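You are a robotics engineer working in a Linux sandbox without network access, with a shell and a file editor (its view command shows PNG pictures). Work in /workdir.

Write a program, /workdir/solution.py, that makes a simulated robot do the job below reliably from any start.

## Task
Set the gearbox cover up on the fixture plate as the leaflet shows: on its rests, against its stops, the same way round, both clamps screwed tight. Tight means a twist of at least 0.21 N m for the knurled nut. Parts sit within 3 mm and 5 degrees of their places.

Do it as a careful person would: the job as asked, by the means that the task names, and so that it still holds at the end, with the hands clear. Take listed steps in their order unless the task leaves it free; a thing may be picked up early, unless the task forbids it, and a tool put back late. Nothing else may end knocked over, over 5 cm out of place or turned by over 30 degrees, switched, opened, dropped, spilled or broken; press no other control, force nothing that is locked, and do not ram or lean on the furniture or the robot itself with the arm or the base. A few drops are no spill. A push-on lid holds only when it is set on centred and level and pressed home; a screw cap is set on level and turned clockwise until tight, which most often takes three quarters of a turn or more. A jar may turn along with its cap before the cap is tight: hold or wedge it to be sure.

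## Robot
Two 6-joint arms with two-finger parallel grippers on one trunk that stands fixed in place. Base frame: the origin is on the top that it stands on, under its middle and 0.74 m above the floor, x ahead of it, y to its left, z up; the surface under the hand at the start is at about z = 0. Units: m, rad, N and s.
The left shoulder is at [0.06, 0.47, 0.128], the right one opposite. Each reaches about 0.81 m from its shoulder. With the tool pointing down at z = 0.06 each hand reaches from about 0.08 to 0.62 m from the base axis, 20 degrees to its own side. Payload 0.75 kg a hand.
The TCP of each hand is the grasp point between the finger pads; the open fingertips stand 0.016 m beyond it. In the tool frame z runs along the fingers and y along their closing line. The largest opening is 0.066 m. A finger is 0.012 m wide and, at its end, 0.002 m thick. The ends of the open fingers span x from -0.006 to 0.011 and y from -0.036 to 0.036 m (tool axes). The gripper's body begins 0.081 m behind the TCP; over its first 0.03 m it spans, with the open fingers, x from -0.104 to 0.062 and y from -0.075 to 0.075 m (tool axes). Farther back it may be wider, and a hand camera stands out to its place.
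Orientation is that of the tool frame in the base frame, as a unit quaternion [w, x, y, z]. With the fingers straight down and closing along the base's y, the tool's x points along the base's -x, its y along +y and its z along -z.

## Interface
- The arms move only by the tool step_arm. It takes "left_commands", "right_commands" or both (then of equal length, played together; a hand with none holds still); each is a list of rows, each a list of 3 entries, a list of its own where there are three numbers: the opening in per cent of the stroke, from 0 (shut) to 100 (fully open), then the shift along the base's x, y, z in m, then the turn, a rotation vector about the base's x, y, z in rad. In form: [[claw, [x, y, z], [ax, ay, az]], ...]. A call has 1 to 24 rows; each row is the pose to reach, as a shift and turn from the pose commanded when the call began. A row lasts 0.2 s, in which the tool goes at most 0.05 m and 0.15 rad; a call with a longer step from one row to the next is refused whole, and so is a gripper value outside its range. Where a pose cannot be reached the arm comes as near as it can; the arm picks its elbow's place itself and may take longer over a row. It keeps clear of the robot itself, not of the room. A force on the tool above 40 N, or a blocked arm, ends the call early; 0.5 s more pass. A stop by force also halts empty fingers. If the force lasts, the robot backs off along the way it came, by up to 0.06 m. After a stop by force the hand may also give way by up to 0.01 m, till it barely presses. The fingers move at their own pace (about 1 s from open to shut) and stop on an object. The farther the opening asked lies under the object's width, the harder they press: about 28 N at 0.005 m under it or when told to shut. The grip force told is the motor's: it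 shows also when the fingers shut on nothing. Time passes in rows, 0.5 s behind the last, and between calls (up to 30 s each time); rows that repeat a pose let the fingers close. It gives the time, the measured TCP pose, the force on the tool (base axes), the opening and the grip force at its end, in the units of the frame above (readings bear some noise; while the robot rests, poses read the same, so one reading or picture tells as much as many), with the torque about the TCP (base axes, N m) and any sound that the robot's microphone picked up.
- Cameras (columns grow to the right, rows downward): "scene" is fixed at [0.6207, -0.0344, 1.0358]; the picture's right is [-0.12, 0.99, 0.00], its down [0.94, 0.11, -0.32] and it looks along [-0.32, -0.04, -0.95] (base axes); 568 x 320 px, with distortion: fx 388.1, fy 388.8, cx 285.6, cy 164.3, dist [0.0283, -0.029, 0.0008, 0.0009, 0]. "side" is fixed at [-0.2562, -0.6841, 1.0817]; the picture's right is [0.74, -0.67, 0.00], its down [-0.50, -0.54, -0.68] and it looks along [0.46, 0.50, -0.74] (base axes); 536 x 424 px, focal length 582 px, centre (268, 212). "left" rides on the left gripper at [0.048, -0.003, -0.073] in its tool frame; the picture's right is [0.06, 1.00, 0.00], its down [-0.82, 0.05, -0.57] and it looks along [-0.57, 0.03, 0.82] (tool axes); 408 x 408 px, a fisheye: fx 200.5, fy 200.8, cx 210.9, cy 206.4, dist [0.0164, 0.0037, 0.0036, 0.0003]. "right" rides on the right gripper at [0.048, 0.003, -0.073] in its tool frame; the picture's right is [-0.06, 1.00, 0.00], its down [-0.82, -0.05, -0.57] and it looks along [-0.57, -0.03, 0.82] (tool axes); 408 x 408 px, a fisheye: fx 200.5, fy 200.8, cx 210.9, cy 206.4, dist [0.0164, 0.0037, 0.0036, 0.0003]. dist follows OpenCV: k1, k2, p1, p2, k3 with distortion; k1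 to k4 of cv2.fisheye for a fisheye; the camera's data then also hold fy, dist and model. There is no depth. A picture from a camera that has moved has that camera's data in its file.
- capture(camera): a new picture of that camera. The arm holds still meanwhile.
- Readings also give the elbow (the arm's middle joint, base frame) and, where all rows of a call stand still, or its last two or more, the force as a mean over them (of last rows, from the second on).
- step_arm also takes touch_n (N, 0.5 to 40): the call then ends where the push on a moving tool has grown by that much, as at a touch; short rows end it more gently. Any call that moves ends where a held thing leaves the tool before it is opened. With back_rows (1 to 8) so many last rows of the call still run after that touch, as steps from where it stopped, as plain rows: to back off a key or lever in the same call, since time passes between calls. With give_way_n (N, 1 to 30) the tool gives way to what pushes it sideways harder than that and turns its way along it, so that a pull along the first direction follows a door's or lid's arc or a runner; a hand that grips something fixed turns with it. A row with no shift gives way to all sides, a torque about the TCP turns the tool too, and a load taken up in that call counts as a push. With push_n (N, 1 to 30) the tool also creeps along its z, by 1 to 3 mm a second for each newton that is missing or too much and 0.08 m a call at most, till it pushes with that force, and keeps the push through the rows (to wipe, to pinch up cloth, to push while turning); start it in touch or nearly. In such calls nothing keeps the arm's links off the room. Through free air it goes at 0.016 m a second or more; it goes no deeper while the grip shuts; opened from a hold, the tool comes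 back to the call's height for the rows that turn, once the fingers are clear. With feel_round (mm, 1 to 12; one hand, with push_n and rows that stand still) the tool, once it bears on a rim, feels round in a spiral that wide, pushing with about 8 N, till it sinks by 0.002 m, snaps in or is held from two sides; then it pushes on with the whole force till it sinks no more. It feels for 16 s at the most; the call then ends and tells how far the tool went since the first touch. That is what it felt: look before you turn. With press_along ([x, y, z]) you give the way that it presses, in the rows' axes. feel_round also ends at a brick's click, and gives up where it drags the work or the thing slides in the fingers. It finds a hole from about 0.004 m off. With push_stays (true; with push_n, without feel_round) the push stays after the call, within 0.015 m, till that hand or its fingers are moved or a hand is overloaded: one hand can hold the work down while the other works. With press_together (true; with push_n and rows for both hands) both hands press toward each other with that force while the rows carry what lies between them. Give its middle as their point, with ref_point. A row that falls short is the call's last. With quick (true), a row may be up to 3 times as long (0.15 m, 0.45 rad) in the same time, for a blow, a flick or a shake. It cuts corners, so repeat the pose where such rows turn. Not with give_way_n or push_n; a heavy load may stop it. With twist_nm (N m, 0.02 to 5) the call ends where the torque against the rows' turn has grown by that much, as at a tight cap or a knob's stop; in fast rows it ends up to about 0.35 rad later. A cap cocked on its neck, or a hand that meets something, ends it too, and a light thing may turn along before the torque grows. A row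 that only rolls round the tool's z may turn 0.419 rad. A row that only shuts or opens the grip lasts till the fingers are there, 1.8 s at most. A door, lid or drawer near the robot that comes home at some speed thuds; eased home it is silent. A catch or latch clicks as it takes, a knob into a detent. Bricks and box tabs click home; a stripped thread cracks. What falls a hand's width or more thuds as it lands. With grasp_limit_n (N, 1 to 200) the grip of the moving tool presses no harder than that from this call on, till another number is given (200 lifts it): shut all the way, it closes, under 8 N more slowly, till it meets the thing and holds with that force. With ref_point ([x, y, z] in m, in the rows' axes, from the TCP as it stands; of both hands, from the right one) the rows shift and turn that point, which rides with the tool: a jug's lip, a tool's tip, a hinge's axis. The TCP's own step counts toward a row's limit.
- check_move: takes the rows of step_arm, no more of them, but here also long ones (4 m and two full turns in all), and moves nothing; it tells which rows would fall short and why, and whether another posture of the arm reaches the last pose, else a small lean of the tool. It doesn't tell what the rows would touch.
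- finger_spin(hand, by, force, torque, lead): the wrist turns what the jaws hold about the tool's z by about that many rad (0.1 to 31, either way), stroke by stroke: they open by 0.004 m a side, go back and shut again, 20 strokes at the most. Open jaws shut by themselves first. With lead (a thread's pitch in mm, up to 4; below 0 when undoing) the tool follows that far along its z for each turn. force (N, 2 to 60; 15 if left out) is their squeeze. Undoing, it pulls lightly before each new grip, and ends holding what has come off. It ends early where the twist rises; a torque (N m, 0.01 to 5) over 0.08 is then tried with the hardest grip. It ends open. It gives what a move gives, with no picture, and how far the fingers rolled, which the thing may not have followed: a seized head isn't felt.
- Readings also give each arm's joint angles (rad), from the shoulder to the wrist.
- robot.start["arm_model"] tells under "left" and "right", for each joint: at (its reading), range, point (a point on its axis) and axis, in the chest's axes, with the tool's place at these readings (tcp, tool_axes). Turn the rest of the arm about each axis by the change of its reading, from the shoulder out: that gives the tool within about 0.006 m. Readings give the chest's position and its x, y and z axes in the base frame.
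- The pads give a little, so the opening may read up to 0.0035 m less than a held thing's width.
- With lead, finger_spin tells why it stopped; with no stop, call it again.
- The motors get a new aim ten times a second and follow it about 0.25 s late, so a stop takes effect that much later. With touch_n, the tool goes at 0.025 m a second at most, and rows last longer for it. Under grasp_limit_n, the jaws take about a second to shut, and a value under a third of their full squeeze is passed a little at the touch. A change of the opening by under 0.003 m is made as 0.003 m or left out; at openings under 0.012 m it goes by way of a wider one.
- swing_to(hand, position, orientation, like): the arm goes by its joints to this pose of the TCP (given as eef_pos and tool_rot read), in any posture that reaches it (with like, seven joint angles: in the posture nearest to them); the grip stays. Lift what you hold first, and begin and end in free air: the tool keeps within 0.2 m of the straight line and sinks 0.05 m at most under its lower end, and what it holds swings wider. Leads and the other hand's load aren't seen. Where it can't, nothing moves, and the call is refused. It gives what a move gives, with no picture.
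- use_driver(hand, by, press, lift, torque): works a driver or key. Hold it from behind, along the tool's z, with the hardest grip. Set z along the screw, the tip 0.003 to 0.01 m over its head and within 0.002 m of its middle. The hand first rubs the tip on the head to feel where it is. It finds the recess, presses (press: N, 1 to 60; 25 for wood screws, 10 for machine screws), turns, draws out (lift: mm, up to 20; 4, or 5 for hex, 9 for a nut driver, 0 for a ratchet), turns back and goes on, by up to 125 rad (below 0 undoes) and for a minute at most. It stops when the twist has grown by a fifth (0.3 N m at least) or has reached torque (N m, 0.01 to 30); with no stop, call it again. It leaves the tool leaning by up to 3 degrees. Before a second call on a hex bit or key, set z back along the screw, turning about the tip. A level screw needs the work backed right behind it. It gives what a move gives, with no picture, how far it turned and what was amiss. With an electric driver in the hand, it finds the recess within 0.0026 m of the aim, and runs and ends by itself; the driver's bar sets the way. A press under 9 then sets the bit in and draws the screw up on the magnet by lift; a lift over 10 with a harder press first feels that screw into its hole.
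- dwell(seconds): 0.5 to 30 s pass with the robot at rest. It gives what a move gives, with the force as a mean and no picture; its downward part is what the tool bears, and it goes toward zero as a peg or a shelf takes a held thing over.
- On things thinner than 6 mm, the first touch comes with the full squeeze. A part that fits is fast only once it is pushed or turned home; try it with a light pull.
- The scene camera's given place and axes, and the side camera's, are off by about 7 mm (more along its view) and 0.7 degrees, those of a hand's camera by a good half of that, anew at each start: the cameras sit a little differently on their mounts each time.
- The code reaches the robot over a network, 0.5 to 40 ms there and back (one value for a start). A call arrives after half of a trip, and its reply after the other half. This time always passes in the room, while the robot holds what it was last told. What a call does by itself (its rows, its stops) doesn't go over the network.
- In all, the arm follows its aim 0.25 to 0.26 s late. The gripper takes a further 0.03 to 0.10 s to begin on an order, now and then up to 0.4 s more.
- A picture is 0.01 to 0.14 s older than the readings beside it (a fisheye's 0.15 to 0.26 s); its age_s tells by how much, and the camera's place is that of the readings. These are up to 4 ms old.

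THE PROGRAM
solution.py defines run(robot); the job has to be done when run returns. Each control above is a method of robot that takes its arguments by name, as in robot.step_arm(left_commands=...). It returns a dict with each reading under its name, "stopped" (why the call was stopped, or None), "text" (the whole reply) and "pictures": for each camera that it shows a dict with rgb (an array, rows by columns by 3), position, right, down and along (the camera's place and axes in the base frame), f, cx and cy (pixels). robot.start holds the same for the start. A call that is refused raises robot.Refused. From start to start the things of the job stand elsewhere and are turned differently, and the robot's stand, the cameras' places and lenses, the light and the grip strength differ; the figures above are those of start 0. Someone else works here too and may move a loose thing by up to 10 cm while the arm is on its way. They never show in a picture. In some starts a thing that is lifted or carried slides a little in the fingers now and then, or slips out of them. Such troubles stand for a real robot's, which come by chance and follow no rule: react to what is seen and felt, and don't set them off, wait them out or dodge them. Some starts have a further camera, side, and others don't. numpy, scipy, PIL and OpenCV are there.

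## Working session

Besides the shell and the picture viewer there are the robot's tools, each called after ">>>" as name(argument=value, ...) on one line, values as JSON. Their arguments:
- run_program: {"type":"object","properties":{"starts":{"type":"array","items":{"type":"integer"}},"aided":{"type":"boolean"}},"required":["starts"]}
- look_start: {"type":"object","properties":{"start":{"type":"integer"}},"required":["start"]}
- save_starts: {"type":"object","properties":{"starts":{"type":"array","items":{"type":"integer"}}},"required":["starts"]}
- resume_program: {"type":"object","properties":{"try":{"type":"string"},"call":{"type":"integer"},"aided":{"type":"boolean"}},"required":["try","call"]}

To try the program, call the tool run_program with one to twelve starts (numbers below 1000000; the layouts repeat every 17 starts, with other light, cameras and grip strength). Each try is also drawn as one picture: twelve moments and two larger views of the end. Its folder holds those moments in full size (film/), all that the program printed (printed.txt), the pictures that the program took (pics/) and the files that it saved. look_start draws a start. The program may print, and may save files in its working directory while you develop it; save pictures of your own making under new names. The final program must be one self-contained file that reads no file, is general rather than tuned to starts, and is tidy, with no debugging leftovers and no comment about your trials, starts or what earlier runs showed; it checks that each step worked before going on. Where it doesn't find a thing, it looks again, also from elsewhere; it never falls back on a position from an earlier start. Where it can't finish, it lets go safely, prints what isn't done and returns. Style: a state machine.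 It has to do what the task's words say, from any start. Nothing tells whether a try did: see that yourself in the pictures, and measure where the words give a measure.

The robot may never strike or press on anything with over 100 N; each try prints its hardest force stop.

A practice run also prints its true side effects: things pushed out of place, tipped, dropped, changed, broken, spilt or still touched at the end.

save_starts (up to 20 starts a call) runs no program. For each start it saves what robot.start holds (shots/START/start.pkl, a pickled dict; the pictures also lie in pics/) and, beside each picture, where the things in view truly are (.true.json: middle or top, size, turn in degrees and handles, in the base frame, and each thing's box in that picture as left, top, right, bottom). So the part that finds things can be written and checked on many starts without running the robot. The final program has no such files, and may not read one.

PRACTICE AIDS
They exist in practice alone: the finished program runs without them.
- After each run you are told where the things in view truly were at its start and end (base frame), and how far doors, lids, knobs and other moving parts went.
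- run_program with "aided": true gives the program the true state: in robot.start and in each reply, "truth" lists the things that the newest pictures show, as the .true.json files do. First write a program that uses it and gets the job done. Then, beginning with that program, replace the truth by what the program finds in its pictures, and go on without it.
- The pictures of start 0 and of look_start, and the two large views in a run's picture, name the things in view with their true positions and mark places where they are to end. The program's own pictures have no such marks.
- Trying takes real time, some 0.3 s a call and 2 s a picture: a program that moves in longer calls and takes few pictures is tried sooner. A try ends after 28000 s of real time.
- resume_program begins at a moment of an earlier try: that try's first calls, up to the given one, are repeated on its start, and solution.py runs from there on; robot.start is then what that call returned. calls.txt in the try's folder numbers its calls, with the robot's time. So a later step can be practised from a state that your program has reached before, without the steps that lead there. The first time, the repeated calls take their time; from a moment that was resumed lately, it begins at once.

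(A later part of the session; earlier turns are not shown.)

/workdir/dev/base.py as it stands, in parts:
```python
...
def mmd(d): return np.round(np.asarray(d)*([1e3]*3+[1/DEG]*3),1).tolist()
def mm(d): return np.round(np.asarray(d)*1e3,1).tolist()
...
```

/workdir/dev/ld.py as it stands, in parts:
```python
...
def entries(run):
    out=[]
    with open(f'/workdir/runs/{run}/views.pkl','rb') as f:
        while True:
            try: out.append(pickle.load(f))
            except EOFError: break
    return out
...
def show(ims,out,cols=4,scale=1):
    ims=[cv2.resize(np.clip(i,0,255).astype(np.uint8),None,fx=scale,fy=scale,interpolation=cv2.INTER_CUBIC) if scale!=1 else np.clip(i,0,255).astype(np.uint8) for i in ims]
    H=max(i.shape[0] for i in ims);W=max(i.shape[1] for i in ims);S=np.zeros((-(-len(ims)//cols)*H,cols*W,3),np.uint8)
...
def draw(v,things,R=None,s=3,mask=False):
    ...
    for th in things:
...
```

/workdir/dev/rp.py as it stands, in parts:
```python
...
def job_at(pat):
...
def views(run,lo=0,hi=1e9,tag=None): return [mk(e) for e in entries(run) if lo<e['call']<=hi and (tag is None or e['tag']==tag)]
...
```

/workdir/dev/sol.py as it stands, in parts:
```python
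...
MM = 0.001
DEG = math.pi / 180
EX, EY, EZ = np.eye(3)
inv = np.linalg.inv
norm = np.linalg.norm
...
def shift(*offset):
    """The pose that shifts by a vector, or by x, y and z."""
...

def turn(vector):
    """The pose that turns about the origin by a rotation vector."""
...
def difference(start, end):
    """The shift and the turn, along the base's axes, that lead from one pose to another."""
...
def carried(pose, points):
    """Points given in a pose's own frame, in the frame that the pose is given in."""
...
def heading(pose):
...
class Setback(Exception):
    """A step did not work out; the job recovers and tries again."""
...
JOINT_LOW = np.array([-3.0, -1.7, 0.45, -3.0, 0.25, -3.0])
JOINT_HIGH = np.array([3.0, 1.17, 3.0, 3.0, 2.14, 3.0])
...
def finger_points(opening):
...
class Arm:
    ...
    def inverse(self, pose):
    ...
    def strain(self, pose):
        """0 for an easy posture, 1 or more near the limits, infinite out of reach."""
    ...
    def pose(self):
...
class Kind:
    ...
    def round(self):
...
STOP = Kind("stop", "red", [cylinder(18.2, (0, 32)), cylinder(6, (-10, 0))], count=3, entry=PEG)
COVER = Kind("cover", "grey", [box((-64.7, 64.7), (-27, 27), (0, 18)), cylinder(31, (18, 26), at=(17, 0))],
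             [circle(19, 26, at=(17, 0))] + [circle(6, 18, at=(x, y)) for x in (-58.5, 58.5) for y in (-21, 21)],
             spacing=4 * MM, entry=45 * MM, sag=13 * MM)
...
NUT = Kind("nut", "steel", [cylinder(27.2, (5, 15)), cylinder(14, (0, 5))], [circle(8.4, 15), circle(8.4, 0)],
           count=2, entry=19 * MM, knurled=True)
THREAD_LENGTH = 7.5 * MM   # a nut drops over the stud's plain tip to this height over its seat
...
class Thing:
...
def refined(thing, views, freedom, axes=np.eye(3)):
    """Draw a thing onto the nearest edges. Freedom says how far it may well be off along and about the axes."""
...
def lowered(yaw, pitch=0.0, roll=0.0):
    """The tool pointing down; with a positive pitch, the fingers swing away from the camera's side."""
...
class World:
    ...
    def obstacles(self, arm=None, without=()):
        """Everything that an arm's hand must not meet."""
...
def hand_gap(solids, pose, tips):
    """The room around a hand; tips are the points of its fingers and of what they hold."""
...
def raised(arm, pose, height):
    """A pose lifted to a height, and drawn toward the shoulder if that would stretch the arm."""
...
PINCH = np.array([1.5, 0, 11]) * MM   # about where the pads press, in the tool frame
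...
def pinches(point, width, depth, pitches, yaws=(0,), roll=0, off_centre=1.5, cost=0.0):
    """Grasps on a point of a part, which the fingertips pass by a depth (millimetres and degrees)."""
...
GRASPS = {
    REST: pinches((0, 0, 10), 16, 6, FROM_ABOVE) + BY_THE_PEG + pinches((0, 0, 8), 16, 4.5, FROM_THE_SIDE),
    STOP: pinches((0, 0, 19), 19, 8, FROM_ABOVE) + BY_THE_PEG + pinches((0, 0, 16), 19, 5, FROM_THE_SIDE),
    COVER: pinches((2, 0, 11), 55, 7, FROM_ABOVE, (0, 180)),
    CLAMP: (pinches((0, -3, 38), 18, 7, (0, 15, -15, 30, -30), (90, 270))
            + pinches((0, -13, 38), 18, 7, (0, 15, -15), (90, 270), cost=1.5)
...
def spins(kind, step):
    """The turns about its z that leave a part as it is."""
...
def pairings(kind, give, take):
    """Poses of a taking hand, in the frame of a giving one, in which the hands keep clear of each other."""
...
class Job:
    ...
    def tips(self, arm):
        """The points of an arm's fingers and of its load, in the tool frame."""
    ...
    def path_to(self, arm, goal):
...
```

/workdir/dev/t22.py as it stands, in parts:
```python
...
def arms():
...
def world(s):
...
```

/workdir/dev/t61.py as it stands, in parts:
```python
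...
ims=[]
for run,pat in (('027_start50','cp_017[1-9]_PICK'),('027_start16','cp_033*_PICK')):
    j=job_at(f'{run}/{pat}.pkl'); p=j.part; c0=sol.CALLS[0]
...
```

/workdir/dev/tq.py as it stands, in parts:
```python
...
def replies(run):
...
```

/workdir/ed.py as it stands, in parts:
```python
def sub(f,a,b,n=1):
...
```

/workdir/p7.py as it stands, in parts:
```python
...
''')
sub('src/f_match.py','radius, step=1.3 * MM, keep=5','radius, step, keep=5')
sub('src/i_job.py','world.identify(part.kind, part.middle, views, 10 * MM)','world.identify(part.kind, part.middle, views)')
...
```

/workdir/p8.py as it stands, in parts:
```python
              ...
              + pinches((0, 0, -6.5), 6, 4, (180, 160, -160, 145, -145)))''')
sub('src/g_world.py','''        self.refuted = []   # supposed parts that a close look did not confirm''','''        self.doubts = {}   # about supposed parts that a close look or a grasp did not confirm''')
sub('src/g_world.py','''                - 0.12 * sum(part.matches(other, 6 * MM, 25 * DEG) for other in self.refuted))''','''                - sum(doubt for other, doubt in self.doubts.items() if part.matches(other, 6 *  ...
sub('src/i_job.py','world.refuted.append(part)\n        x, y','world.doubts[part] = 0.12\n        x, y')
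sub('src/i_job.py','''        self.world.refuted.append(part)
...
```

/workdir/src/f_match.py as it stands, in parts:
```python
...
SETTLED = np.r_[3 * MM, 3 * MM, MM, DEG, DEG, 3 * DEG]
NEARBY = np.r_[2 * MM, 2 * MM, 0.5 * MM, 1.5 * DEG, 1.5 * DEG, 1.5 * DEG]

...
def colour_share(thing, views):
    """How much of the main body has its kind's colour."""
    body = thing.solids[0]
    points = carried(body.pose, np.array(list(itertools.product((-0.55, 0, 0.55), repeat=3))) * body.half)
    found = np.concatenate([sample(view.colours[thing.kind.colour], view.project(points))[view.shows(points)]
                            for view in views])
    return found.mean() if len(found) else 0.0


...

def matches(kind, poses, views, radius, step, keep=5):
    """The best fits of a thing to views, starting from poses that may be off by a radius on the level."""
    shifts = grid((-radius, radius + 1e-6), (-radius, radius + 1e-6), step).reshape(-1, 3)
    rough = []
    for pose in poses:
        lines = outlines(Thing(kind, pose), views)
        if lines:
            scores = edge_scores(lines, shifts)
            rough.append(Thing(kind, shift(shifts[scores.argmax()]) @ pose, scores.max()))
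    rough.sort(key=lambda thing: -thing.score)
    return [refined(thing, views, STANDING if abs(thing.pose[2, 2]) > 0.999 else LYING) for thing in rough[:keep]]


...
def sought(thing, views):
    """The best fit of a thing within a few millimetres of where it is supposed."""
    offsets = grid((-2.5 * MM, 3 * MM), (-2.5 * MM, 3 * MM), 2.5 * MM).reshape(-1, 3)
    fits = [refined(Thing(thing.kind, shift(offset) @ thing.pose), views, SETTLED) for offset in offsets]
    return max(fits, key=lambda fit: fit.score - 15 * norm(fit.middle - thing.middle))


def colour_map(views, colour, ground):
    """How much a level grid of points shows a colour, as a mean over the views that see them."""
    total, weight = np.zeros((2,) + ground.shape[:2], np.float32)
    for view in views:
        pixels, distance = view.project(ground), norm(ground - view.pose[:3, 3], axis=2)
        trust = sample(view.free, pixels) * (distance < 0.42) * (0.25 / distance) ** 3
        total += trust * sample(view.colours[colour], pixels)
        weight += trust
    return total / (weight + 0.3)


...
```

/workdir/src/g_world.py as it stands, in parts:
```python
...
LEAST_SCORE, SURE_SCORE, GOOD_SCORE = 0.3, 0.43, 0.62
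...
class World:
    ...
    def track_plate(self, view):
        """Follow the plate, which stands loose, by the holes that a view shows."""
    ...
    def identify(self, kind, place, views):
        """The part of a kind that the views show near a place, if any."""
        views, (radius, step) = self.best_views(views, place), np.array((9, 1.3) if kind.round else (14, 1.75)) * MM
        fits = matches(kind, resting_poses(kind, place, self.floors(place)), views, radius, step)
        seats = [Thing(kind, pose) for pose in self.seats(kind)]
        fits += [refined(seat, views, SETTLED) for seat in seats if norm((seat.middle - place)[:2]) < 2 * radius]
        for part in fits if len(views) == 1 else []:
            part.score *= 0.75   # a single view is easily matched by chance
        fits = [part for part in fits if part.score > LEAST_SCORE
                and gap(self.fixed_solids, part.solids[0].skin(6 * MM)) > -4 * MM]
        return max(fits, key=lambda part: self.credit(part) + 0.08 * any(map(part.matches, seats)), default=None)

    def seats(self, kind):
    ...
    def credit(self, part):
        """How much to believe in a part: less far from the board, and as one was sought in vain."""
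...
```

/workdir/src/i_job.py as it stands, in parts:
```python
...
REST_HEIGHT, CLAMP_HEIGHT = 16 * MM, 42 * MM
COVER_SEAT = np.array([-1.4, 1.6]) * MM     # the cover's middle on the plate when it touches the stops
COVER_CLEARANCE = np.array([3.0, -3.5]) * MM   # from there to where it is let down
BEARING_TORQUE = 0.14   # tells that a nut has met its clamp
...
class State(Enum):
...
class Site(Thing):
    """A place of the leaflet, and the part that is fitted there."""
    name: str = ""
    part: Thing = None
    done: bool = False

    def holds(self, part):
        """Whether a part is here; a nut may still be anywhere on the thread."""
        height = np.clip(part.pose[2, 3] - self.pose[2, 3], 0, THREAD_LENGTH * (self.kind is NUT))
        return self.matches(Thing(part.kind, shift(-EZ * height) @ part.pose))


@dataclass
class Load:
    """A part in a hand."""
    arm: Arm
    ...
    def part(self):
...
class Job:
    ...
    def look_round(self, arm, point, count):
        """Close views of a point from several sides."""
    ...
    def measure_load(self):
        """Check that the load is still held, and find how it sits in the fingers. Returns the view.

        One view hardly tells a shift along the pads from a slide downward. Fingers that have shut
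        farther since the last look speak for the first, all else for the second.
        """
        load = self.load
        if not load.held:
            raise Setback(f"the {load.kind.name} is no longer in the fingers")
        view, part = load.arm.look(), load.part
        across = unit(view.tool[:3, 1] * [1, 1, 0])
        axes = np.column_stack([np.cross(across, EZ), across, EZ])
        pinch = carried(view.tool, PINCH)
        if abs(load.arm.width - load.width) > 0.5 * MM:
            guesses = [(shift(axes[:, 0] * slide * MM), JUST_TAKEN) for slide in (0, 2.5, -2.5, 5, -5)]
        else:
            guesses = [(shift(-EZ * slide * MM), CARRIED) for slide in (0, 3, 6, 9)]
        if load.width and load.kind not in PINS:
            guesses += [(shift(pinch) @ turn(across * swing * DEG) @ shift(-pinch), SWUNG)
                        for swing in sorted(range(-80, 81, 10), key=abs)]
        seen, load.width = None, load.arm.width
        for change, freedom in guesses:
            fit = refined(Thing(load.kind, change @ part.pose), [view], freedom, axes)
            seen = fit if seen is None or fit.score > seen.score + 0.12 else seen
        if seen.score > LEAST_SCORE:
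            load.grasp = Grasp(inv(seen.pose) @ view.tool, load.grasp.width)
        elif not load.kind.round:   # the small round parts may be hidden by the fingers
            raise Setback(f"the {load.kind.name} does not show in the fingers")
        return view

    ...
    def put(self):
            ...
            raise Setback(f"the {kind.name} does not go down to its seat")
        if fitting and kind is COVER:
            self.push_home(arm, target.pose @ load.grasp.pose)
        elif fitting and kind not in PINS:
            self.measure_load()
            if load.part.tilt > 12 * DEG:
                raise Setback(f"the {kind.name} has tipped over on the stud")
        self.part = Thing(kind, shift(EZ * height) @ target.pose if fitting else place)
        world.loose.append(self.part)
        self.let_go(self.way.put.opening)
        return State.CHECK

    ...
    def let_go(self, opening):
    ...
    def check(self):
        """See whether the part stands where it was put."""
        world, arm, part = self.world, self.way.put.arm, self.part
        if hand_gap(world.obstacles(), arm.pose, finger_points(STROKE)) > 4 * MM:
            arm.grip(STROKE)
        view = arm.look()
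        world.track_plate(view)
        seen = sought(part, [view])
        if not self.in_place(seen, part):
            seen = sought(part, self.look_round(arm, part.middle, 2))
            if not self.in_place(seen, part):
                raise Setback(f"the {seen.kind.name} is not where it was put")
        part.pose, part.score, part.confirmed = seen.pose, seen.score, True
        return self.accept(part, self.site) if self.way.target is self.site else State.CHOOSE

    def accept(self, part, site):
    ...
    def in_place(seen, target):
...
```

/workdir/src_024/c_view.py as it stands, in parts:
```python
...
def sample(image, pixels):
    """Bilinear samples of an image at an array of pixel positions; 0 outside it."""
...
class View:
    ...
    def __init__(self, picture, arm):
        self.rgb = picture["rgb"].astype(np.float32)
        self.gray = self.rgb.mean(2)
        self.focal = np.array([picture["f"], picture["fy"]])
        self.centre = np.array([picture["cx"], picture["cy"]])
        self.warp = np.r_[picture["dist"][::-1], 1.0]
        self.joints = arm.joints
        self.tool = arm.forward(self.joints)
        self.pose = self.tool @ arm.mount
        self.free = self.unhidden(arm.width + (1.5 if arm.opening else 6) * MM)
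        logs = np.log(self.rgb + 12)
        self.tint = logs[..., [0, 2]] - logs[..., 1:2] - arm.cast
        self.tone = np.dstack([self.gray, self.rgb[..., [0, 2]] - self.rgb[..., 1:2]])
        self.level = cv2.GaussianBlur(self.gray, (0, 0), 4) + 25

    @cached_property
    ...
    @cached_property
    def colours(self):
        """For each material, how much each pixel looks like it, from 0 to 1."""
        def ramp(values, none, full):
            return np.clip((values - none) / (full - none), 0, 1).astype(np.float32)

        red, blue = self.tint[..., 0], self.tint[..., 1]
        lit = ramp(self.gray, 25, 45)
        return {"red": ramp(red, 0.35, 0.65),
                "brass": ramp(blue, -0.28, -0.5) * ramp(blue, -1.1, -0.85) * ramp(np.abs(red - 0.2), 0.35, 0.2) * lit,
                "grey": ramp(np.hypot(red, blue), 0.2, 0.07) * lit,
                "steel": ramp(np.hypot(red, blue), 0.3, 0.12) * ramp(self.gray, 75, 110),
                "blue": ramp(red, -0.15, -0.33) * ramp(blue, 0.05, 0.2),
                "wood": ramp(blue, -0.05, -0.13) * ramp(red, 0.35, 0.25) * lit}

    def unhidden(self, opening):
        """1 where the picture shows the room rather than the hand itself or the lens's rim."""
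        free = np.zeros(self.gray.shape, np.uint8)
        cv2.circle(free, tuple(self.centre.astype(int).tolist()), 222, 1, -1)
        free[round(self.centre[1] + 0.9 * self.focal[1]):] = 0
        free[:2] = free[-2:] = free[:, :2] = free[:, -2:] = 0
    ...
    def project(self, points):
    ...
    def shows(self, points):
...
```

```bash
cd /workdir/dev && cat > t63.py <<'E'
from ds import *
from tq import replies
j=job_at('027_start16/cp_0369_RECOVER.pkl')
R=[r for r in replies('027_start16') if r[3]][-1][3]
j.link.readings=R
a=j.arms[0]; print(a.joints,mm(a.pose[:3,3]),a.pose[:3,2],a.strain(a.pose))
for h in (0,10,20,30,50,80): 
    p=raised(a,a.pose,a.pose[2,3]+h*MM); print(h,a.inverse(p),a.strain(p))
t=j.way.take.tool; print(a.inverse(t),a.strain(t))
print(hand_gap(j.world.obstacles(),a.pose,j.tips(a)))
for k,s in enumerate(j.world.obstacles()):
    g=hand_gap([s],a.pose,j.tips(a))
    if g<.02: print(k,mm(s.pose[:3,3]),mm(s.half),g)
print(JOINT_LOW,JOINT_HIGH)
E
python t63.py; python - <<'E'
import pickle
s=pickle.load(open('/workdir/shots/0/start.pkl','rb'))
for j in s['arm_model']['left']['joints'] if 'joints' in s['arm_model']['left'] else s['arm_model']['left']: print(j if not isinstance(j,dict) else (j['at'],j['range']))
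E
```

```text
[-1.39  0.3   1.75  0.22  1.15  1.24] [173.3, 80.0, 63.0] [ 0.24  0.09 -0.97] 0.0
0 [-1.39  0.3   1.75  0.22  1.15  1.24] 0.0
10 [-1.39  0.29  1.74  0.21  1.18  1.25] 0.0
20 [-1.39  0.27  1.72  0.21  1.21  1.26] 0.0
30 [-1.39  0.26  1.71  0.21  1.24  1.27] 0.0
50 [-1.39  0.24  1.67  0.2   1.3   1.29] 0.0
80 [-1.39  0.21  1.61  0.2   1.39  1.31] 0.0
[-1.39  0.31  1.76  0.22  1.15  1.24] 0.0
0.02535851274881361
[-3.   -1.7   0.45 -3.    0.25 -3.  ] [3.   1.17 3.   3.   2.14 3.  ]
at
range
point
axis
slides
tcp
tool_axes
```

```bash
cd /workdir/dev && cat >> t63.py <<'E'
b=j.arms[1]; print('right',mm(b.pose[:3,3]),b.pose[:3,2],b.joints)
S=j.world.obstacles(a); print('gap with other',hand_gap(S,a.pose,j.tips(a)))
goal = shift(0.24, 0.36, 0.2) @ lowered(-0.5)
for h in (0.063,.09,.12,.15,.2,.25,.3):
    p=raised(a,a.pose,h); print(h,round(1e3*hand_gap(S,p,j.tips(a)),1))
print(j.path_to(a,goal) is None, j.path_to(b,shift(0.24, -0.36, 0.2) @ lowered(0.5)) is None)
E
python t63.py | tail -11
```

```text
[-3.   -1.7   0.45 -3.    0.25 -3.  ] [3.   1.17 3.   3.   2.14 3.  ]
right [230.5, -33.0, 211.2] [ 0.59  0.22 -0.78] [ 1.44  0.13  1.61 -0.67  1.15  0.58]
gap with other -0.0037772735590792207
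0.063 -3.8
0.09 -12.5
0.12 -13.1
0.15 -13.6
0.2 -13.0
0.25 -24.4
0.3 5.5
True False
```

```bash
cd /workdir/dev && cat > t64.py <<'E'
from rp import *
tops=GRASPS[STOP][:3]
for z in (4,5,6,7):
    for pitch in (90,-90,105,-105,120,-120):
        g=pinches((0,0,z),19,5,(pitch,))[0]
        out=[]
        for zt,dp in ((19,8),(22,8),(24,7)):
            t=pinches((0,0,zt),19,dp,(0,))[0]
            def fingers(grasp): return np.vstack([finger_points(grasp.width + room * MM) for room in (0, 7, 14)])
            tips=cKDTree(fingers(g)); r=[]
            for spin in spins(STOP,90):
                pose=inv(g.pose)@spin@t.pose
                r.append(round(1e3*tips.query(carried(pose,fingers(t)))[0].min(),1))
            out.append((len(pairings(STOP,g,t)),[float(x) for x in r]))
        print(z,pitch,out)
E
python t64.py
```

```text
4 90 [(0, [1.6, 3.1, 1.2, 3.1]), (2, [2.8, 4.0, 3.7, 4.0]), (3, [5.6, 4.4, 6.1, 4.4])]
4 -90 [(0, [0.6, 3.1, 1.8, 3.1]), (2, [2.7, 4.0, 2.2, 4.0]), (4, [5.5, 4.3, 4.8, 4.3])]
4 105 [(2, [1.7, 4.2, 1.7, 4.2]), (4, [4.7, 5.8, 4.6, 5.8]), (4, [7.6, 8.2, 7.6, 8.2])]
4 -105 [(2, [1.0, 4.1, 0.5, 4.1]), (3, [3.7, 5.5, 3.4, 5.5]), (4, [6.6, 7.8, 6.4, 7.8])]
4 120 [(2, [2.0, 5.6, 1.9, 5.6]), (4, [4.4, 8.0, 4.3, 8.0]), (4, [7.2, 10.5, 7.2, 10.5])]
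4 -120 [(2, [0.9, 5.1, 1.9, 5.1]), (3, [2.9, 7.2, 3.6, 7.2]), (4, [5.8, 9.5, 6.2, 9.5])]
5 90 [(0, [1.9, 3.1, 0.8, 3.1]), (2, [2.0, 3.5, 2.8, 3.5]), (3, [4.6, 4.1, 5.3, 4.1])]
5 -90 [(0, [0.5, 3.1, 1.1, 3.1]), (0, [1.9, 3.4, 1.6, 3.4]), (4, [4.7, 4.1, 3.9, 4.1])]
5 105 [(2, [0.8, 4.0, 0.8, 4.0]), (4, [3.7, 5.1, 3.6, 5.1]), (4, [6.6, 7.3, 6.6, 7.3])]
5 -105 [(2, [0.9, 4.0, 0.5, 4.0]), (2, [2.7, 4.9, 2.5, 4.9]), (4, [5.7, 7.0, 5.4, 7.0])]
5 120 [(2, [1.4, 4.9, 1.6, 4.9]), (2, [3.5, 7.1, 3.4, 7.1]), (4, [6.3, 9.6, 6.2, 9.6])]
5 -120 [(2, [1.5, 4.6, 1.3, 4.6]), (2, [1.9, 6.5, 2.9, 6.5]), (4, [4.8, 8.7, 5.3, 8.7])]
6 90 [(0, [1.4, 2.7, 0.3, 2.7]), (0, [1.5, 3.2, 1.9, 3.2]), (3, [3.7, 4.0, 4.5, 4.0])]
6 -90 [(0, [0.7, 2.5, 0.8, 2.5]), (0, [1.1, 3.1, 1.6, 3.1]), (3, [3.7, 4.0, 3.0, 4.0])]
6 105 [(2, [0.3, 4.1, 0.7, 4.1]), (2, [2.7, 4.6, 2.6, 4.6]), (4, [5.6, 6.5, 5.6, 6.5])]
6 -105 [(2, [1.6, 4.1, 1.5, 4.1]), (2, [1.8, 4.4, 1.5, 4.4]), (4, [4.7, 6.2, 4.4, 6.2])]
6 120 [(2, [1.0, 4.4, 1.9, 4.4]), (2, [2.6, 6.3, 2.6, 6.3]), (4, [5.3, 8.8, 5.3, 8.8])]
6 -120 [(2, [2.0, 4.2, 0.8, 4.2]), (2, [1.1, 5.8, 2.4, 5.8]), (4, [3.8, 7.9, 4.4, 7.9])]
7 90 [(0, [0.6, 2.2, 0.5, 2.2]), (0, [1.6, 3.1, 1.2, 3.1]), (2, [2.8, 4.0, 3.7, 4.0])]
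7 -90 [(0, [1.6, 2.1, 0.7, 2.1]), (0, [0.6, 3.1, 1.8, 3.1]), (2, [2.7, 4.0, 2.2, 4.0])]
7 105 [(2, [1.2, 3.8, 1.5, 3.8]), (2, [1.7, 4.2, 1.7, 4.2]), (4, [4.7, 5.8, 4.6, 5.8])]
7 -105 [(2, [1.6, 3.5, 1.5, 3.5]), (2, [1.0, 4.1, 0.5, 4.1]), (3, [3.7, 5.5, 3.4, 5.5])]
7 120 [(2, [0.3, 4.1, 1.8, 4.1]), (2, [2.0, 5.6, 1.9, 5.6]), (4, [4.4, 8.0, 4.3, 8.0])]
7 -120 [(2, [1.2, 4.0, 0.9, 4.0]), (2, [0.9, 5.1, 1.9, 5.1]), (3, [2.9, 7.2, 3.6, 7.2])]
```

```bash
cd /workdir/dev && cat t39.py; python t39.py 027_start{6,19,37,38,42,44,46,47,49} 026_start{0,5,10,12,24,26,28,31,35} | cut -c1-170; grep -n -A22 "CARRY.*cover <-" ../runs/027_start37/log.txt | cut -c1-170 | head -40
```

```text
from rp import *
import sys,re
for run in sys.argv[1:]:
    S={}
    for e in entries(run):
        T={t['name']:t for t in e['truth']}
        if 'fixture plate' in T and 'cast gearbox cover' in T and T['cast gearbox cover']['centre'][2]>.06 and T['cast gearbox cover']['centre'][2]<.066:
            S[e['call']]=(mm(carried(inv(true_plate(e['truth'])),T['cast gearbox cover']['centre'])[:2]),T['cast gearbox cover']['yaw']-T['fixture plate']['yaw'])
    L=open(f'/workdir/runs/{run}/log.txt').read()
    if S: print(run,S[min(S)],S[max(S)],re.findall(r'lower aim -1 at (\[[^,]*,[^,]*,[^,]*)',L)[-2:],re.findall(r'lower aim -1.*?in place (.*?)\n',L,re.S)[-1:])
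027_start6 ([-0.8, 1.8], 0.0) ([-0.4, 0.9], 0.0) ['[1.7, -3.9, 0.9', '[3.5, -6.9, 0.9'] ['True 0.89 [0.5, 0.2, 0.2] tilt 0.0 yaw -0.4']
027_start19 ([-2.0, 2.0], -1.0) ([-2.0, 1.0], 0.0) ['[-2.2, -1.7, 1.2', '[-5.0, -3.2, 2.6'] ['True 0.84 [0.4, 0.1, 0.1] tilt 0.1 yaw -0.7']
027_start37 ([-3.0, 0.0], -3.0) ([-3.0, -1.0], -3.0) ['[-4.5, -2.0, 0.9', '[-7.5, -3.4, 2.6'] ['False 0.59 [-2.7, 1.5, 0.0] tilt 0.1 yaw -1.4']
027_start38 ([-2.6, 1.8], 0.0) ([-1.9, 0.6], 0.0) ['[-1.2, -2.9, 0.6', '[-3.5, -5.2, 1.3'] ['True 0.87 [0.0, 0.9, -0.0] tilt 0.1 yaw -0.4']
027_start42 ([-2.0, 2.0], -1.0) ([-2.0, 1.0], 0.0) ['[-2.4, -2.2, 0.1', '[-5.1, -4.6, 0.7'] ['True 0.85 [-0.2, 0.7, -0.4] tilt 0.2 yaw -0.8']
027_start44 ([-2.0, 2.0], 0.0) ([-2.0, 1.0], 0.0) ['[-1.3, -0.9, 1.0', '[-3.9, -2.8, 1.3'] ['True 0.89 [0.1, 1.1, 0.2] tilt 0.1 yaw -0.4']
027_start46 ([-2.0, 2.0], 0.0) ([-2.0, 1.0], 0.0) ['[-1.0, -0.6, 0.4', '[-3.6, -2.5, 0.7'] ['True 0.89 [0.2, 0.9, -0.1] tilt 0.0 yaw -0.5']
027_start47 ([-2.7, 2.4], 0.0) ([-1.9, 1.2], 0.0) ['[-3.4, 1.6, 0.3', '[-5.2, 4.1, 0.5'] ['True 0.92 [0.8, -0.3, -0.0] tilt 0.1 yaw -0.1']
027_start49 ([-2.0, 2.0], 0.0) ([-2.0, 1.0], 0.0) ['[-1.6, -1.1, 1.2', '[-3.6, -2.3, 0.5'] ['True 0.89 [0.3, 0.7, 0.2] tilt 0.0 yaw -0.1']
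026_start0 ([-2.0, 2.0], 0.0) ([-2.0, 1.0], 0.0) ['[-2.2, -0.3, -0.3', '[-4.0, -1.9, 0.1'] ['True 0.88 [0.2, 1.1, 0.1] tilt 0.0 yaw -0.1']
026_start5 ([-1.5, 1.7], 0.0) ([-1.2, 0.7], 0.0) ['[0.6, -1.2, 2.4', '[1.2, -2.7, 4.8'] ['True 0.89 [-0.1, 0.1, 0.3] tilt 0.0 yaw -0.4']
026_start10 ([-3.0, 2.0], 0.0) ([-2.0, 1.0], 0.0) ['[-0.8, 0.2, 0.2', '[-2.8, -1.0, 0.0'] ['True 0.90 [0.4, 1.4, 0.2] tilt 0.1 yaw -0.3']
026_start12 ([-2.0, 2.0], -1.0) ([-2.0, 1.0], 0.0) ['[-1.6, -1.3, 0.4', '[-3.7, -2.6, 0.9'] ['True 0.87 [-0.1, 0.9, -0.1] tilt 0.1 yaw -0.7']
026_start24 ([-2.1, 1.9], 0.0) ([-1.0, 1.0], 0.0) ['[2.5, -2.3, 0.5', '[5.1, -5.0, 0.2'] ['True 0.92 [-0.5, 0.5, 0.1] tilt 0.0 yaw -0.2']
026_start26 ([-3.0, 1.0], -1.0) ([-2.0, 1.0], -1.0) ['[-2.5, -1.6, -0.1', '[-5.7, -3.4, 0.3'] ['True 0.86 [-0.3, 1.0, -0.2] tilt 0.2 yaw -0.6']
026_start28 ([-2.0, 1.0], 0.0) ([-3.0, 1.0], 0.0) ['[-2.9, -1.7, 0.6', '[-5.4, -3.4, 2.0'] ['True 0.84 [-0.5, 0.8, 0.1] tilt 0.0 yaw -0.4']
026_start31 ([-2.0, 2.0], 0.0) ([-2.0, 1.0], 0.0) ['[-1.9, -1.9, 0.4', '[-4.7, -3.4, 1.4'] ['True 0.84 [0.7, 0.5, 0.1] tilt 0.0 yaw -0.5']
026_start35 ([-3.0, 2.0], -1.0) ([-2.0, 1.0], 0.0) ['[-1.9, -2.3, 0.7', '[-4.9, -4.2, 1.5'] ['True 0.86 [0.3, 0.9, 0.0] tilt 0.1 yaw -0.7']
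167:#371 CARRY 0s cpu t=1125 cover <- cover(422,144,20 t0 s0.47) L16>L16 site 1.8
168-    #373+1 settle [0.3, 0.4, 2.4, -0.3, 0.0, 0.0]
169-    #375 in hand [3.0, -0.6, 10.3] change [-0.0, -0.0, -0.1, 0.0, -0.0, 0.0] err[-0.8, -0.6, -0.3] t0/1
170-    #375+9 settle [0.5, -0.9, 0.4, -0.1, 0.0, 0.1]
171-    #384+1 lower aim 32 at [-0.1, 2.0, 31.5, 0.4, 0.2, 0.7] F [-6.8, 16.2, -5.6]
172-    #385+1 lower aim -5 at [1.3, -0.2, -0.2, -0.2, -0.4, 0.4] F [3.2, -8.2, 9.1]
173-    #386+1 lower aim -1 at [-4.2, -0.9, 0.5, 0.2, 0.1, 0.0] F [-9.8, 18.5, -5.3]
174-    #387+1 lower aim -1 at [-4.5, -2.0, 0.9, -0.0, 0.2, -0.3] F [8.3, -23.1, -2.9]
175-    #388+1 lower aim -1 at [-7.5, -3.4, 2.6, -0.5, 0.1, -0.7] F [7.0, -23.3, -2.4]
176-    #390+1 grip left 66 -> 66.0 
177-#371 PUT 1s cpu t=1165 
178-    #392+1 grip left 66 -> 66.0 
179-    #394 plate [0.3, 0.1, 0.2]
180-    #394 in place False 0.59 [-2.7, 1.5, 0.0] tilt 0.1 yaw -1.4
181-    #398 in place True 0.79 [-1.8, 1.3, 0.1] tilt 0.2 yaw -3.2
182-#392 CHECK 0s cpu t=1172 
183-#398 CHOOSE 1s cpu t=1172 clamp at B3 <- clamp(383,-355,58 t0 s0.77) R0>R0 site 0.5
184-#398 INSPECT 10s cpu t=1200 clamp at B3 <- clamp(383,-355,58 t0 s0.82) R0>R0 site 0.4 err[-0.6, 0.1, 0.0] t0/0
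185-    #409+1 grip right 32 -> 32.0 
186-    #410+3 settle [0.5, -0.1, -0.7, 0.1, -0.1, 0.2]
187-    #413+1 settle [0.4, -0.0, -0.3, 0.0, 0.1, 0.3]
188-    #414+1 grip right 0 -> 16.8 
189-    #416 in hand [-0.2, 0.1, 9.6] change [0.0, 0.1, -0.0, -0.0, 0.0, 0.1] err[-0.6, 0.1, 0.0] t0/0
```

```bash
cd /workdir/dev && cat > t65.py <<'E'
from rp import *
import sys
for run in sys.argv[1:]:
    print(run); last=None
    for e in entries(run):
        T={t['name']:t for t in e['truth']}
        if 'fixture plate' in T and 'cast gearbox cover' in T and T['cast gearbox cover']['centre'][2]>.06:
            c,p=T['cast gearbox cover'],T['fixture plate']
            s=(mm(c['centre']),c['yaw'],c['tilt'],mm(p['centre']),p['yaw'])
            if s!=last: print('  ',e['call'],e['tag'],*s)
            last=s
E
python t65.py 027_start37 027_start44 027_start47 027_start46
```

```text
027_start37
   375 PUT [290.0, -91.0, 124.0] -93.0 1 [292.0, -90.0, 54.0] -90.0
   394 CHECK [292.0, -87.0, 63.0] -93.0 0 [292.0, -90.0, 54.0] -90.0
   727 TIGHTEN [291.0, -87.0, 63.0] -93.0 0 [292.0, -90.0, 54.0] -90.0
027_start44
   451 PUT [341.0, -94.0, 123.0] -90.0 0 [342.0, -90.0, 54.0] -90.0
   464 CHECK [344.0, -88.0, 63.0] -90.0 0 [342.0, -90.0, 54.0] -90.0
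   496 CHECK [344.0, -88.0, 63.0] -91.0 0 [342.0, -90.0, 54.0] -90.0
   722 TIGHTEN [343.0, -88.0, 63.0] -91.0 0 [342.0, -90.0, 54.0] -90.0
   757 CHECK [343.0, -88.0, 63.0] -90.0 0 [342.0, -90.0, 54.0] -90.0
027_start47
   475 PUT [289.0, -102.0, 123.0] -173.0 1 [290.0, -103.0, 54.0] -173.0
   488 CHECK [293.0, -105.0, 63.0] -173.0 0 [290.0, -103.0, 54.0] -173.0
   538 PUT [293.0, -104.0, 63.0] -173.0 0 [290.0, -103.0, 54.0] -173.0
   683 TIGHTEN [292.0, -104.0, 63.0] -173.0 0 [290.0, -103.0, 54.0] -173.0
027_start46
   450 PUT [340.0, -93.0, 123.0] -90.0 0 [342.0, -90.0, 54.0] -90.0
   468 CHECK [344.0, -88.0, 63.0] -90.0 0 [342.0, -90.0, 54.0] -90.0
   636 TIGHTEN [344.0, -88.0, 63.0] -91.0 0 [342.0, -90.0, 54.0] -90.0
   758 TIGHTEN [343.0, -88.0, 63.0] -90.0 0 [342.0, -90.0, 54.0] -90.0
```

```bash
cd /workdir/dev && grep -n -B14 "CARRY.*cover <-" ../runs/027_start37/log.txt | cut -c1-150 | head -16; ls ../runs/027_start37/cp_03[5-9]* | xargs -n1 basename | tr '\n' ' '; cat > t66.py <<'E'
from rp import *
j=job_at('027_start37/cp_0371_PUT.pkl'); g=j.load.grasp; ims=[]
for v in views('027_start37',355,376):
    T=[t for t in v.truth if 'cover' in t['name']]
    print(v.call,v.tag,[(mm(t['centre']),t['yaw'],t['tilt']) for t in T],'tool yaw %.1f'%(heading(v.tool@inv(g.pose))/DEG), 'w',v.arm.width)
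    if v.call>366:
        th=Thing(COVER,v.tool@inv(g.pose)); ims.append(draw(v,[th],None,2))
        pinch=carried(v.tool,PINCH)
        for y in range(-5,6):
            f=refined(Thing(COVER,shift(pinch)@turn(EZ*y*DEG)@shift(-pinch)@th.pose),[v],np.r_[MM,MM,.5*MM,.3*DEG,.5*DEG,DEG]); print('   ',y,'%.2f'%f.score,mmd(difference(th.pose,f.pose)))
show(ims,'a',2)
E
python t66.py
```

```text
153-    #351+1 grip left 33 -> 33.5 
154-#334 PUT 0s cpu t=1067 
155-    #353+1 grip left 66 -> 66.0 
156-    #355 plate [0.2, 0.1, 0.0]
157-    #355 in place True 0.90 [0.1, -0.9, 0.1] tilt 0.1 
158-#353 CHECK 0s cpu t=1069 
159-#355 CHOOSE 0s cpu t=1069 cover <- cover(421,144,21 t0 s0.64) L16>L16 site 2.1
160-#355 INSPECT 9s cpu t=1090 cover <- cover(422,144,20 t0 s0.47) L16>L16 site 2.1 err[1.8, -0.3, -0.1] t0/0
161-    #365+1 grip left 66 -> 66.0 
162-    #366+1 settle [0.3, 0.5, -1.1, 0.3, -0.2, 0.0]
163-    #367+1 settle [0.1, 0.2, 0.3, 0.3, 0.0, 0.1]
164-    #368+1 grip left 0 -> 55.0 
165-    #370 in hand [3.0, -0.6, 10.4] change [-0.3, -0.6, 0.1, 0.0, 0.0, 0.0] err[1.1, -0.1, -0.0] t0/0
166-#362 PICK 0s cpu t=1125 
167:#371 CARRY 0s cpu t=1125 cover <- cover(422,144,20 t0 s0.47) L16>L16 site 1.8
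cp_0353_CHECK.pkl cp_0355_CHOOSE.pkl cp_0355_INSPECT.pkl cp_0362_PICK.pkl cp_0371_CARRY.pkl cp_0371_PUT.pkl cp_0392_CHECK.pkl cp_0398_CHOOSE.pkl cp_0398_INSPECT.pkl 357 INSPECT [([422.0, 140.0, 25.0], 93.0, 0)] tool yaw -80.0 w 0.066
359 INSPECT [([422.0, 140.0, 25.0], 93.0, 0)] tool yaw 20.2 w 0.066
362 INSPECT [([422.0, 140.0, 25.0], 93.0, 0)] tool yaw 179.9 w 0.066
365 PICK [([422.0, 140.0, 25.0], 93.0, 0)] tool yaw 97.1 w 0.066
370 PICK [([423.0, 140.0, 25.0], 93.0, 0)] tool yaw 97.0 w 0.055
    -5 0.54 [-0.5, -0.2, 0.0, 0.0, -0.0, -4.8]
    -4 0.70 [-0.3, -0.3, 0.1, 0.0, -0.0, -3.7]
    -3 0.69 [-0.2, -0.1, 0.1, 0.0, -0.0, -2.9]
    -2 0.70 [-0.3, -0.3, 0.1, 0.0, 0.0, -2.5]
    -1 0.47 [0.1, 0.1, 0.1, 0.0, 0.0, -1.0]
    0 0.39 [0.1, 0.1, 0.0, 0.0, 0.0, -0.0]
    1 0.33 [0.4, 0.1, 0.0, -0.0, 0.0, 1.0]
    2 0.32 [0.4, 0.1, 0.0, -0.0, 0.0, 2.0]
    3 0.29 [0.3, 0.1, 0.0, -0.0, 0.0, 2.9]
    4 0.29 [0.4, 0.1, 0.0, 0.0, 0.0, 4.0]
    5 0.24 [0.2, 0.1, 0.0, 0.0, -0.0, 5.0]
375 PUT [([290.0, -91.0, 124.0], -93.0, 1)] tool yaw -89.3 w 0.055
    -5 0.50 [0.5, 0.1, 0.0, -0.0, 0.0, -4.9]
    -4 0.67 [0.4, 0.2, 0.1, -0.0, 0.0, -3.6]
    -3 0.69 [0.3, 0.1, 0.1, -0.0, 0.0, -2.9]
    -2 0.64 [0.2, 0.0, 0.0, -0.0, 0.0, -2.4]
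    -1 0.47 [-0.0, -0.0, 0.1, -0.0, 0.0, -0.9]
    0 0.41 [-0.1, 0.0, 0.1, -0.0, -0.0, -0.1]
    1 0.35 [-0.3, -0.2, 0.0, -0.0, -0.0, 0.9]
    2 0.30 [-0.4, -0.1, 0.0, 0.0, -0.0, 2.0]
    3 0.26 [-0.6, -0.3, 0.0, 0.0, -0.0, 2.9]
    4 0.26 [-0.7, -0.2, 0.1, 0.0, -0.0, 4.0]
    5 0.21 [-0.4, -0.1, -0.0, 0.0, -0.0, 5.0]
```

View /workdir/v/a.png

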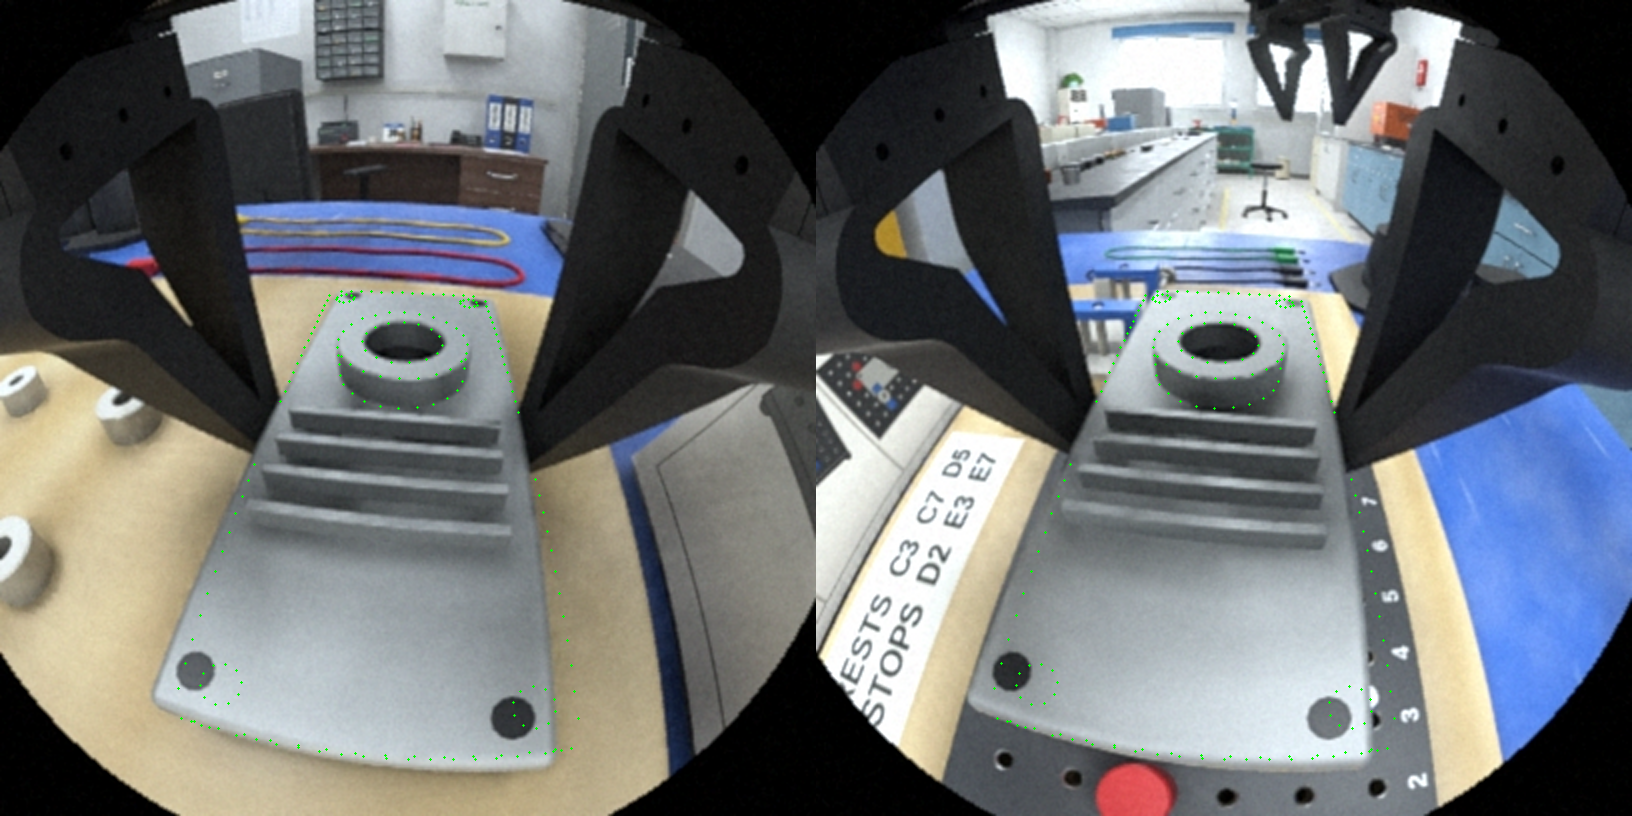

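```bash
cd /workdir && cp -r src src_027 && cat > p9.py <<'E'
from ed import sub
# --- memory
sub('src/c_view.py','''        self.rgb = picture["rgb"].astype(np.float32)
        self.gray = self.rgb.mean(2)
''','''        self.rgb, self.cast = picture["rgb"], arm.cast.copy()
        rgb = self.rgb.astype(np.float32)
        self.gray = rgb.mean(2)
''')
sub('src/c_view.py','''        logs = np.log(self.rgb + 12)
        self.tint = logs[..., [0, 2]] - logs[..., 1:2] - arm.cast
        self.tone = np.dstack([self.gray, self.rgb[..., [0, 2]] - self.rgb[..., 1:2]])
        self.level = cv2.GaussianBlur(self.gray, (0, 0), 4) + 25
''','''        self.tone = np.dstack([self.gray, rgb[..., [0, 2]] - rgb[..., 1:2]])
        self.level = cv2.GaussianBlur(self.gray, (0, 0), 4) + 25

    @property
    def tint(self):
        """The logarithms of red and of blue over green, less the camera's cast."""
        logs = np.log(self.rgb.astype(np.float32) + 12)
        return logs[..., [0, 2]] - logs[..., 1:2] - self.cast
''')
sub('src/c_view.py','''    def colours(self):
        """For each material, how much each pixel looks like it, from 0 to 1."""
        def ramp(values, none, full):
            return np.clip((values - none) / (full - none), 0, 1).astype(np.float32)

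        red, blue = self.tint[..., 0], self.tint[..., 1]
        lit = ramp(self.gray, 25, 45)
        return {"red": ramp(red, 0.35, 0.65),
                "brass": ramp(blue, -0.28, -0.5) * ramp(blue, -1.1, -0.85) * ramp(np.abs(red - 0.2), 0.35, 0.2) * lit,
                "grey": ramp(np.hypot(red, blue), 0.2, 0.07) * lit,
                "steel": ramp(np.hypot(red, blue), 0.3, 0.12) * ramp(self.gray, 75, 110),
                "blue": ramp(red, -0.15, -0.33) * ramp(blue, 0.05, 0.2),
                "wood": ramp(blue, -0.05, -0.13) * ramp(red, 0.35, 0.25) * lit}
''','''    def colours(self):
        """For each material, how much each pixel looks like it, from 0 to 255."""
        def ramp(values, none, full):
            return np.clip((values - none) / (full - none), 0, 1)

        red, blue = np.moveaxis(self.tint, -1, 0)
        lit = ramp(self.gray, 25, 45)
        maps = {"red": ramp(red, 0.35, 0.65),
                "brass": ramp(blue, -0.28, -0.5) * ramp(blue, -1.1, -0.85) * ramp(np.abs(red - 0.2), 0.35, 0.2) * lit,
                "grey": ramp(np.hypot(red, blue), 0.2, 0.07) * lit,
                "steel": ramp(np.hypot(red, blue), 0.3, 0.12) * ramp(self.gray, 75, 110),
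                "blue": ramp(red, -0.15, -0.33) * ramp(blue, 0.05, 0.2),
                "wood": ramp(blue, -0.05, -0.13) * ramp(red, 0.35, 0.25) * lit}
        return {name: np.rint(255 * share).astype(np.uint8) for name, share in maps.items()}

    def colour(self, name, pixels):
        """How much some pixels look like a material, from 0 to 1."""
        return sample(self.colours[name], pixels) / np.float32(255)
''')
sub('src/f_match.py','sample(view.colours[thing.kind.colour], view.project(points))[view.shows(points)]\n                            for view in views])','view.colour(thing.kind.colour, view.project(points))[view.shows(points)] for view in views])')
sub('src/f_match.py','sample(view.colours[colour], pixels)','view.colour(colour, pixels)')
# --- yaw polishing
sub('src/f_match.py','''def matches(kind, poses''','''def squared(fit, views):
    """A fit, or a clearly better one that is turned a little about the vertical."""
    for angle in () if fit.kind.round else (2, -2, 4, -4):
        pose = shift(fit.middle) @ turn(EZ * angle * DEG) @ shift(-fit.middle) @ fit.pose
        other = refined(Thing(fit.kind, pose), views, TURNED)
        if other.score > fit.score + 0.06:
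            return squared(other, views)
    return fit


def matches(kind, poses''')
sub('src/f_match.py','''NEARBY = np.r_[''','''TURNED = np.r_[MM, MM, 0.3 * MM, 0.2 * DEG, 0.2 * DEG, 2 * DEG]
NEARBY = np.r_[''')
sub('src/f_match.py','''    return max(fits, key=lambda fit: fit.score - 15 * norm(fit.middle - thing.middle))''','''    return squared(max(fits, key=lambda fit: fit.score - 15 * norm(fit.middle - thing.middle)), views)''')
sub('src/g_world.py','''        return max(fits, key=lambda part: self.credit(part) + 0.08 * any(map(part.matches, seats)), default=None)
''','''        best = max(fits, key=lambda part: self.credit(part) + 0.08 * any(map(part.matches, seats)), default=None)
        return squared(best, views) if best and len(views) > 1 else best
''')
sub('src/i_job.py','''        if seen.score > LEAST_SCORE:
            load.grasp''','''        seen = squared(seen, [view])
        if seen.score > LEAST_SCORE:
            load.grasp''')
sub('src/i_job.py','COVER_SEAT = np.array([-1.4, 1.6]) * MM     #','COVER_SEAT = np.array([-2.0, 1.6]) * MM     #')
sub('src/i_job.py','COVER_CLEARANCE = np.array([3.0, -3.5]) * MM','COVER_CLEARANCE = np.array([3.5, -3.5]) * MM')
# --- flush cover
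sub('src/i_job.py','''    done: bool = False

    def holds(self, part):
        """Whether a part is here; a nut may still be anywhere on the thread."""
        height = np.clip(part.pose[2, 3] - self.pose[2, 3], 0, THREAD_LENGTH * (self.kind is NUT))
        return self.matches(Thing(part.kind, shift(-EZ * height) @ part.pose))
''','''    done: bool = False
    tries: int = 0

    def holds(self, part):
        """Whether a part is here. A nut may still be anywhere on the thread, and a cover that does not
        lie flush with its stops is worth some more tries."""
        if self.kind is COVER and self.tries < 3:
            return self.matches(part, 1.8 * MM, 1.6 * DEG)
        height = np.clip(part.pose[2, 3] - self.pose[2, 3], 0, THREAD_LENGTH * (self.kind is NUT))
        return self.matches(Thing(part.kind, shift(-EZ * height) @ part.pose))
''')
sub('src/i_job.py','''        world.loose.append(self.part)
        self.let_go(''','''        world.loose.append(self.part)
        self.site.tries += fitting
        self.let_go(''')
sub('src/i_job.py','''        seen = sought(part, [view])
        if not self.in_place(seen, part):
            seen = sought(part, self.look_round(arm, part.middle, 2))
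            if not self.in_place(seen, part):
                raise Setback(f"the {seen.kind.name} is not where it was put")
        part.pose, part.score, part.confirmed = seen.pose, seen.score, True
        return self.accept(part, self.site) if self.way.target is self.site else State.CHOOSE
''','''        seen, place = sought(part, [view]), self.site if self.way.target is self.site else part
        if not self.in_place(seen, place):
            views = self.look_round(arm, part.middle, 2)
            world.track_plate(views[-1])
            seen = sought(part, views)
            if not self.in_place(seen, place):
                raise Setback(f"the {seen.kind.name} is not where it belongs")
        part.pose, part.score, part.confirmed = seen.pose, seen.score, True
        return self.accept(part, place) if place is self.site else State.CHOOSE
''')
E
python p9.py; grep -n "in_place" src/*.py; grep -n "\.holds" src/*.py
```

```text
src/i_job.py:464:        if not self.in_place(seen, place):
src/i_job.py:468:            if not self.in_place(seen, place):
src/i_job.py:479:    def in_place(seen, target):
src/i_job.py:524:        if not self.in_place(seen, site):
src/i_job.py:531:        site.done = self.in_place(clamp, seat)
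src/i_job.py:319:            if not site.part and site.holds(self.part):
```

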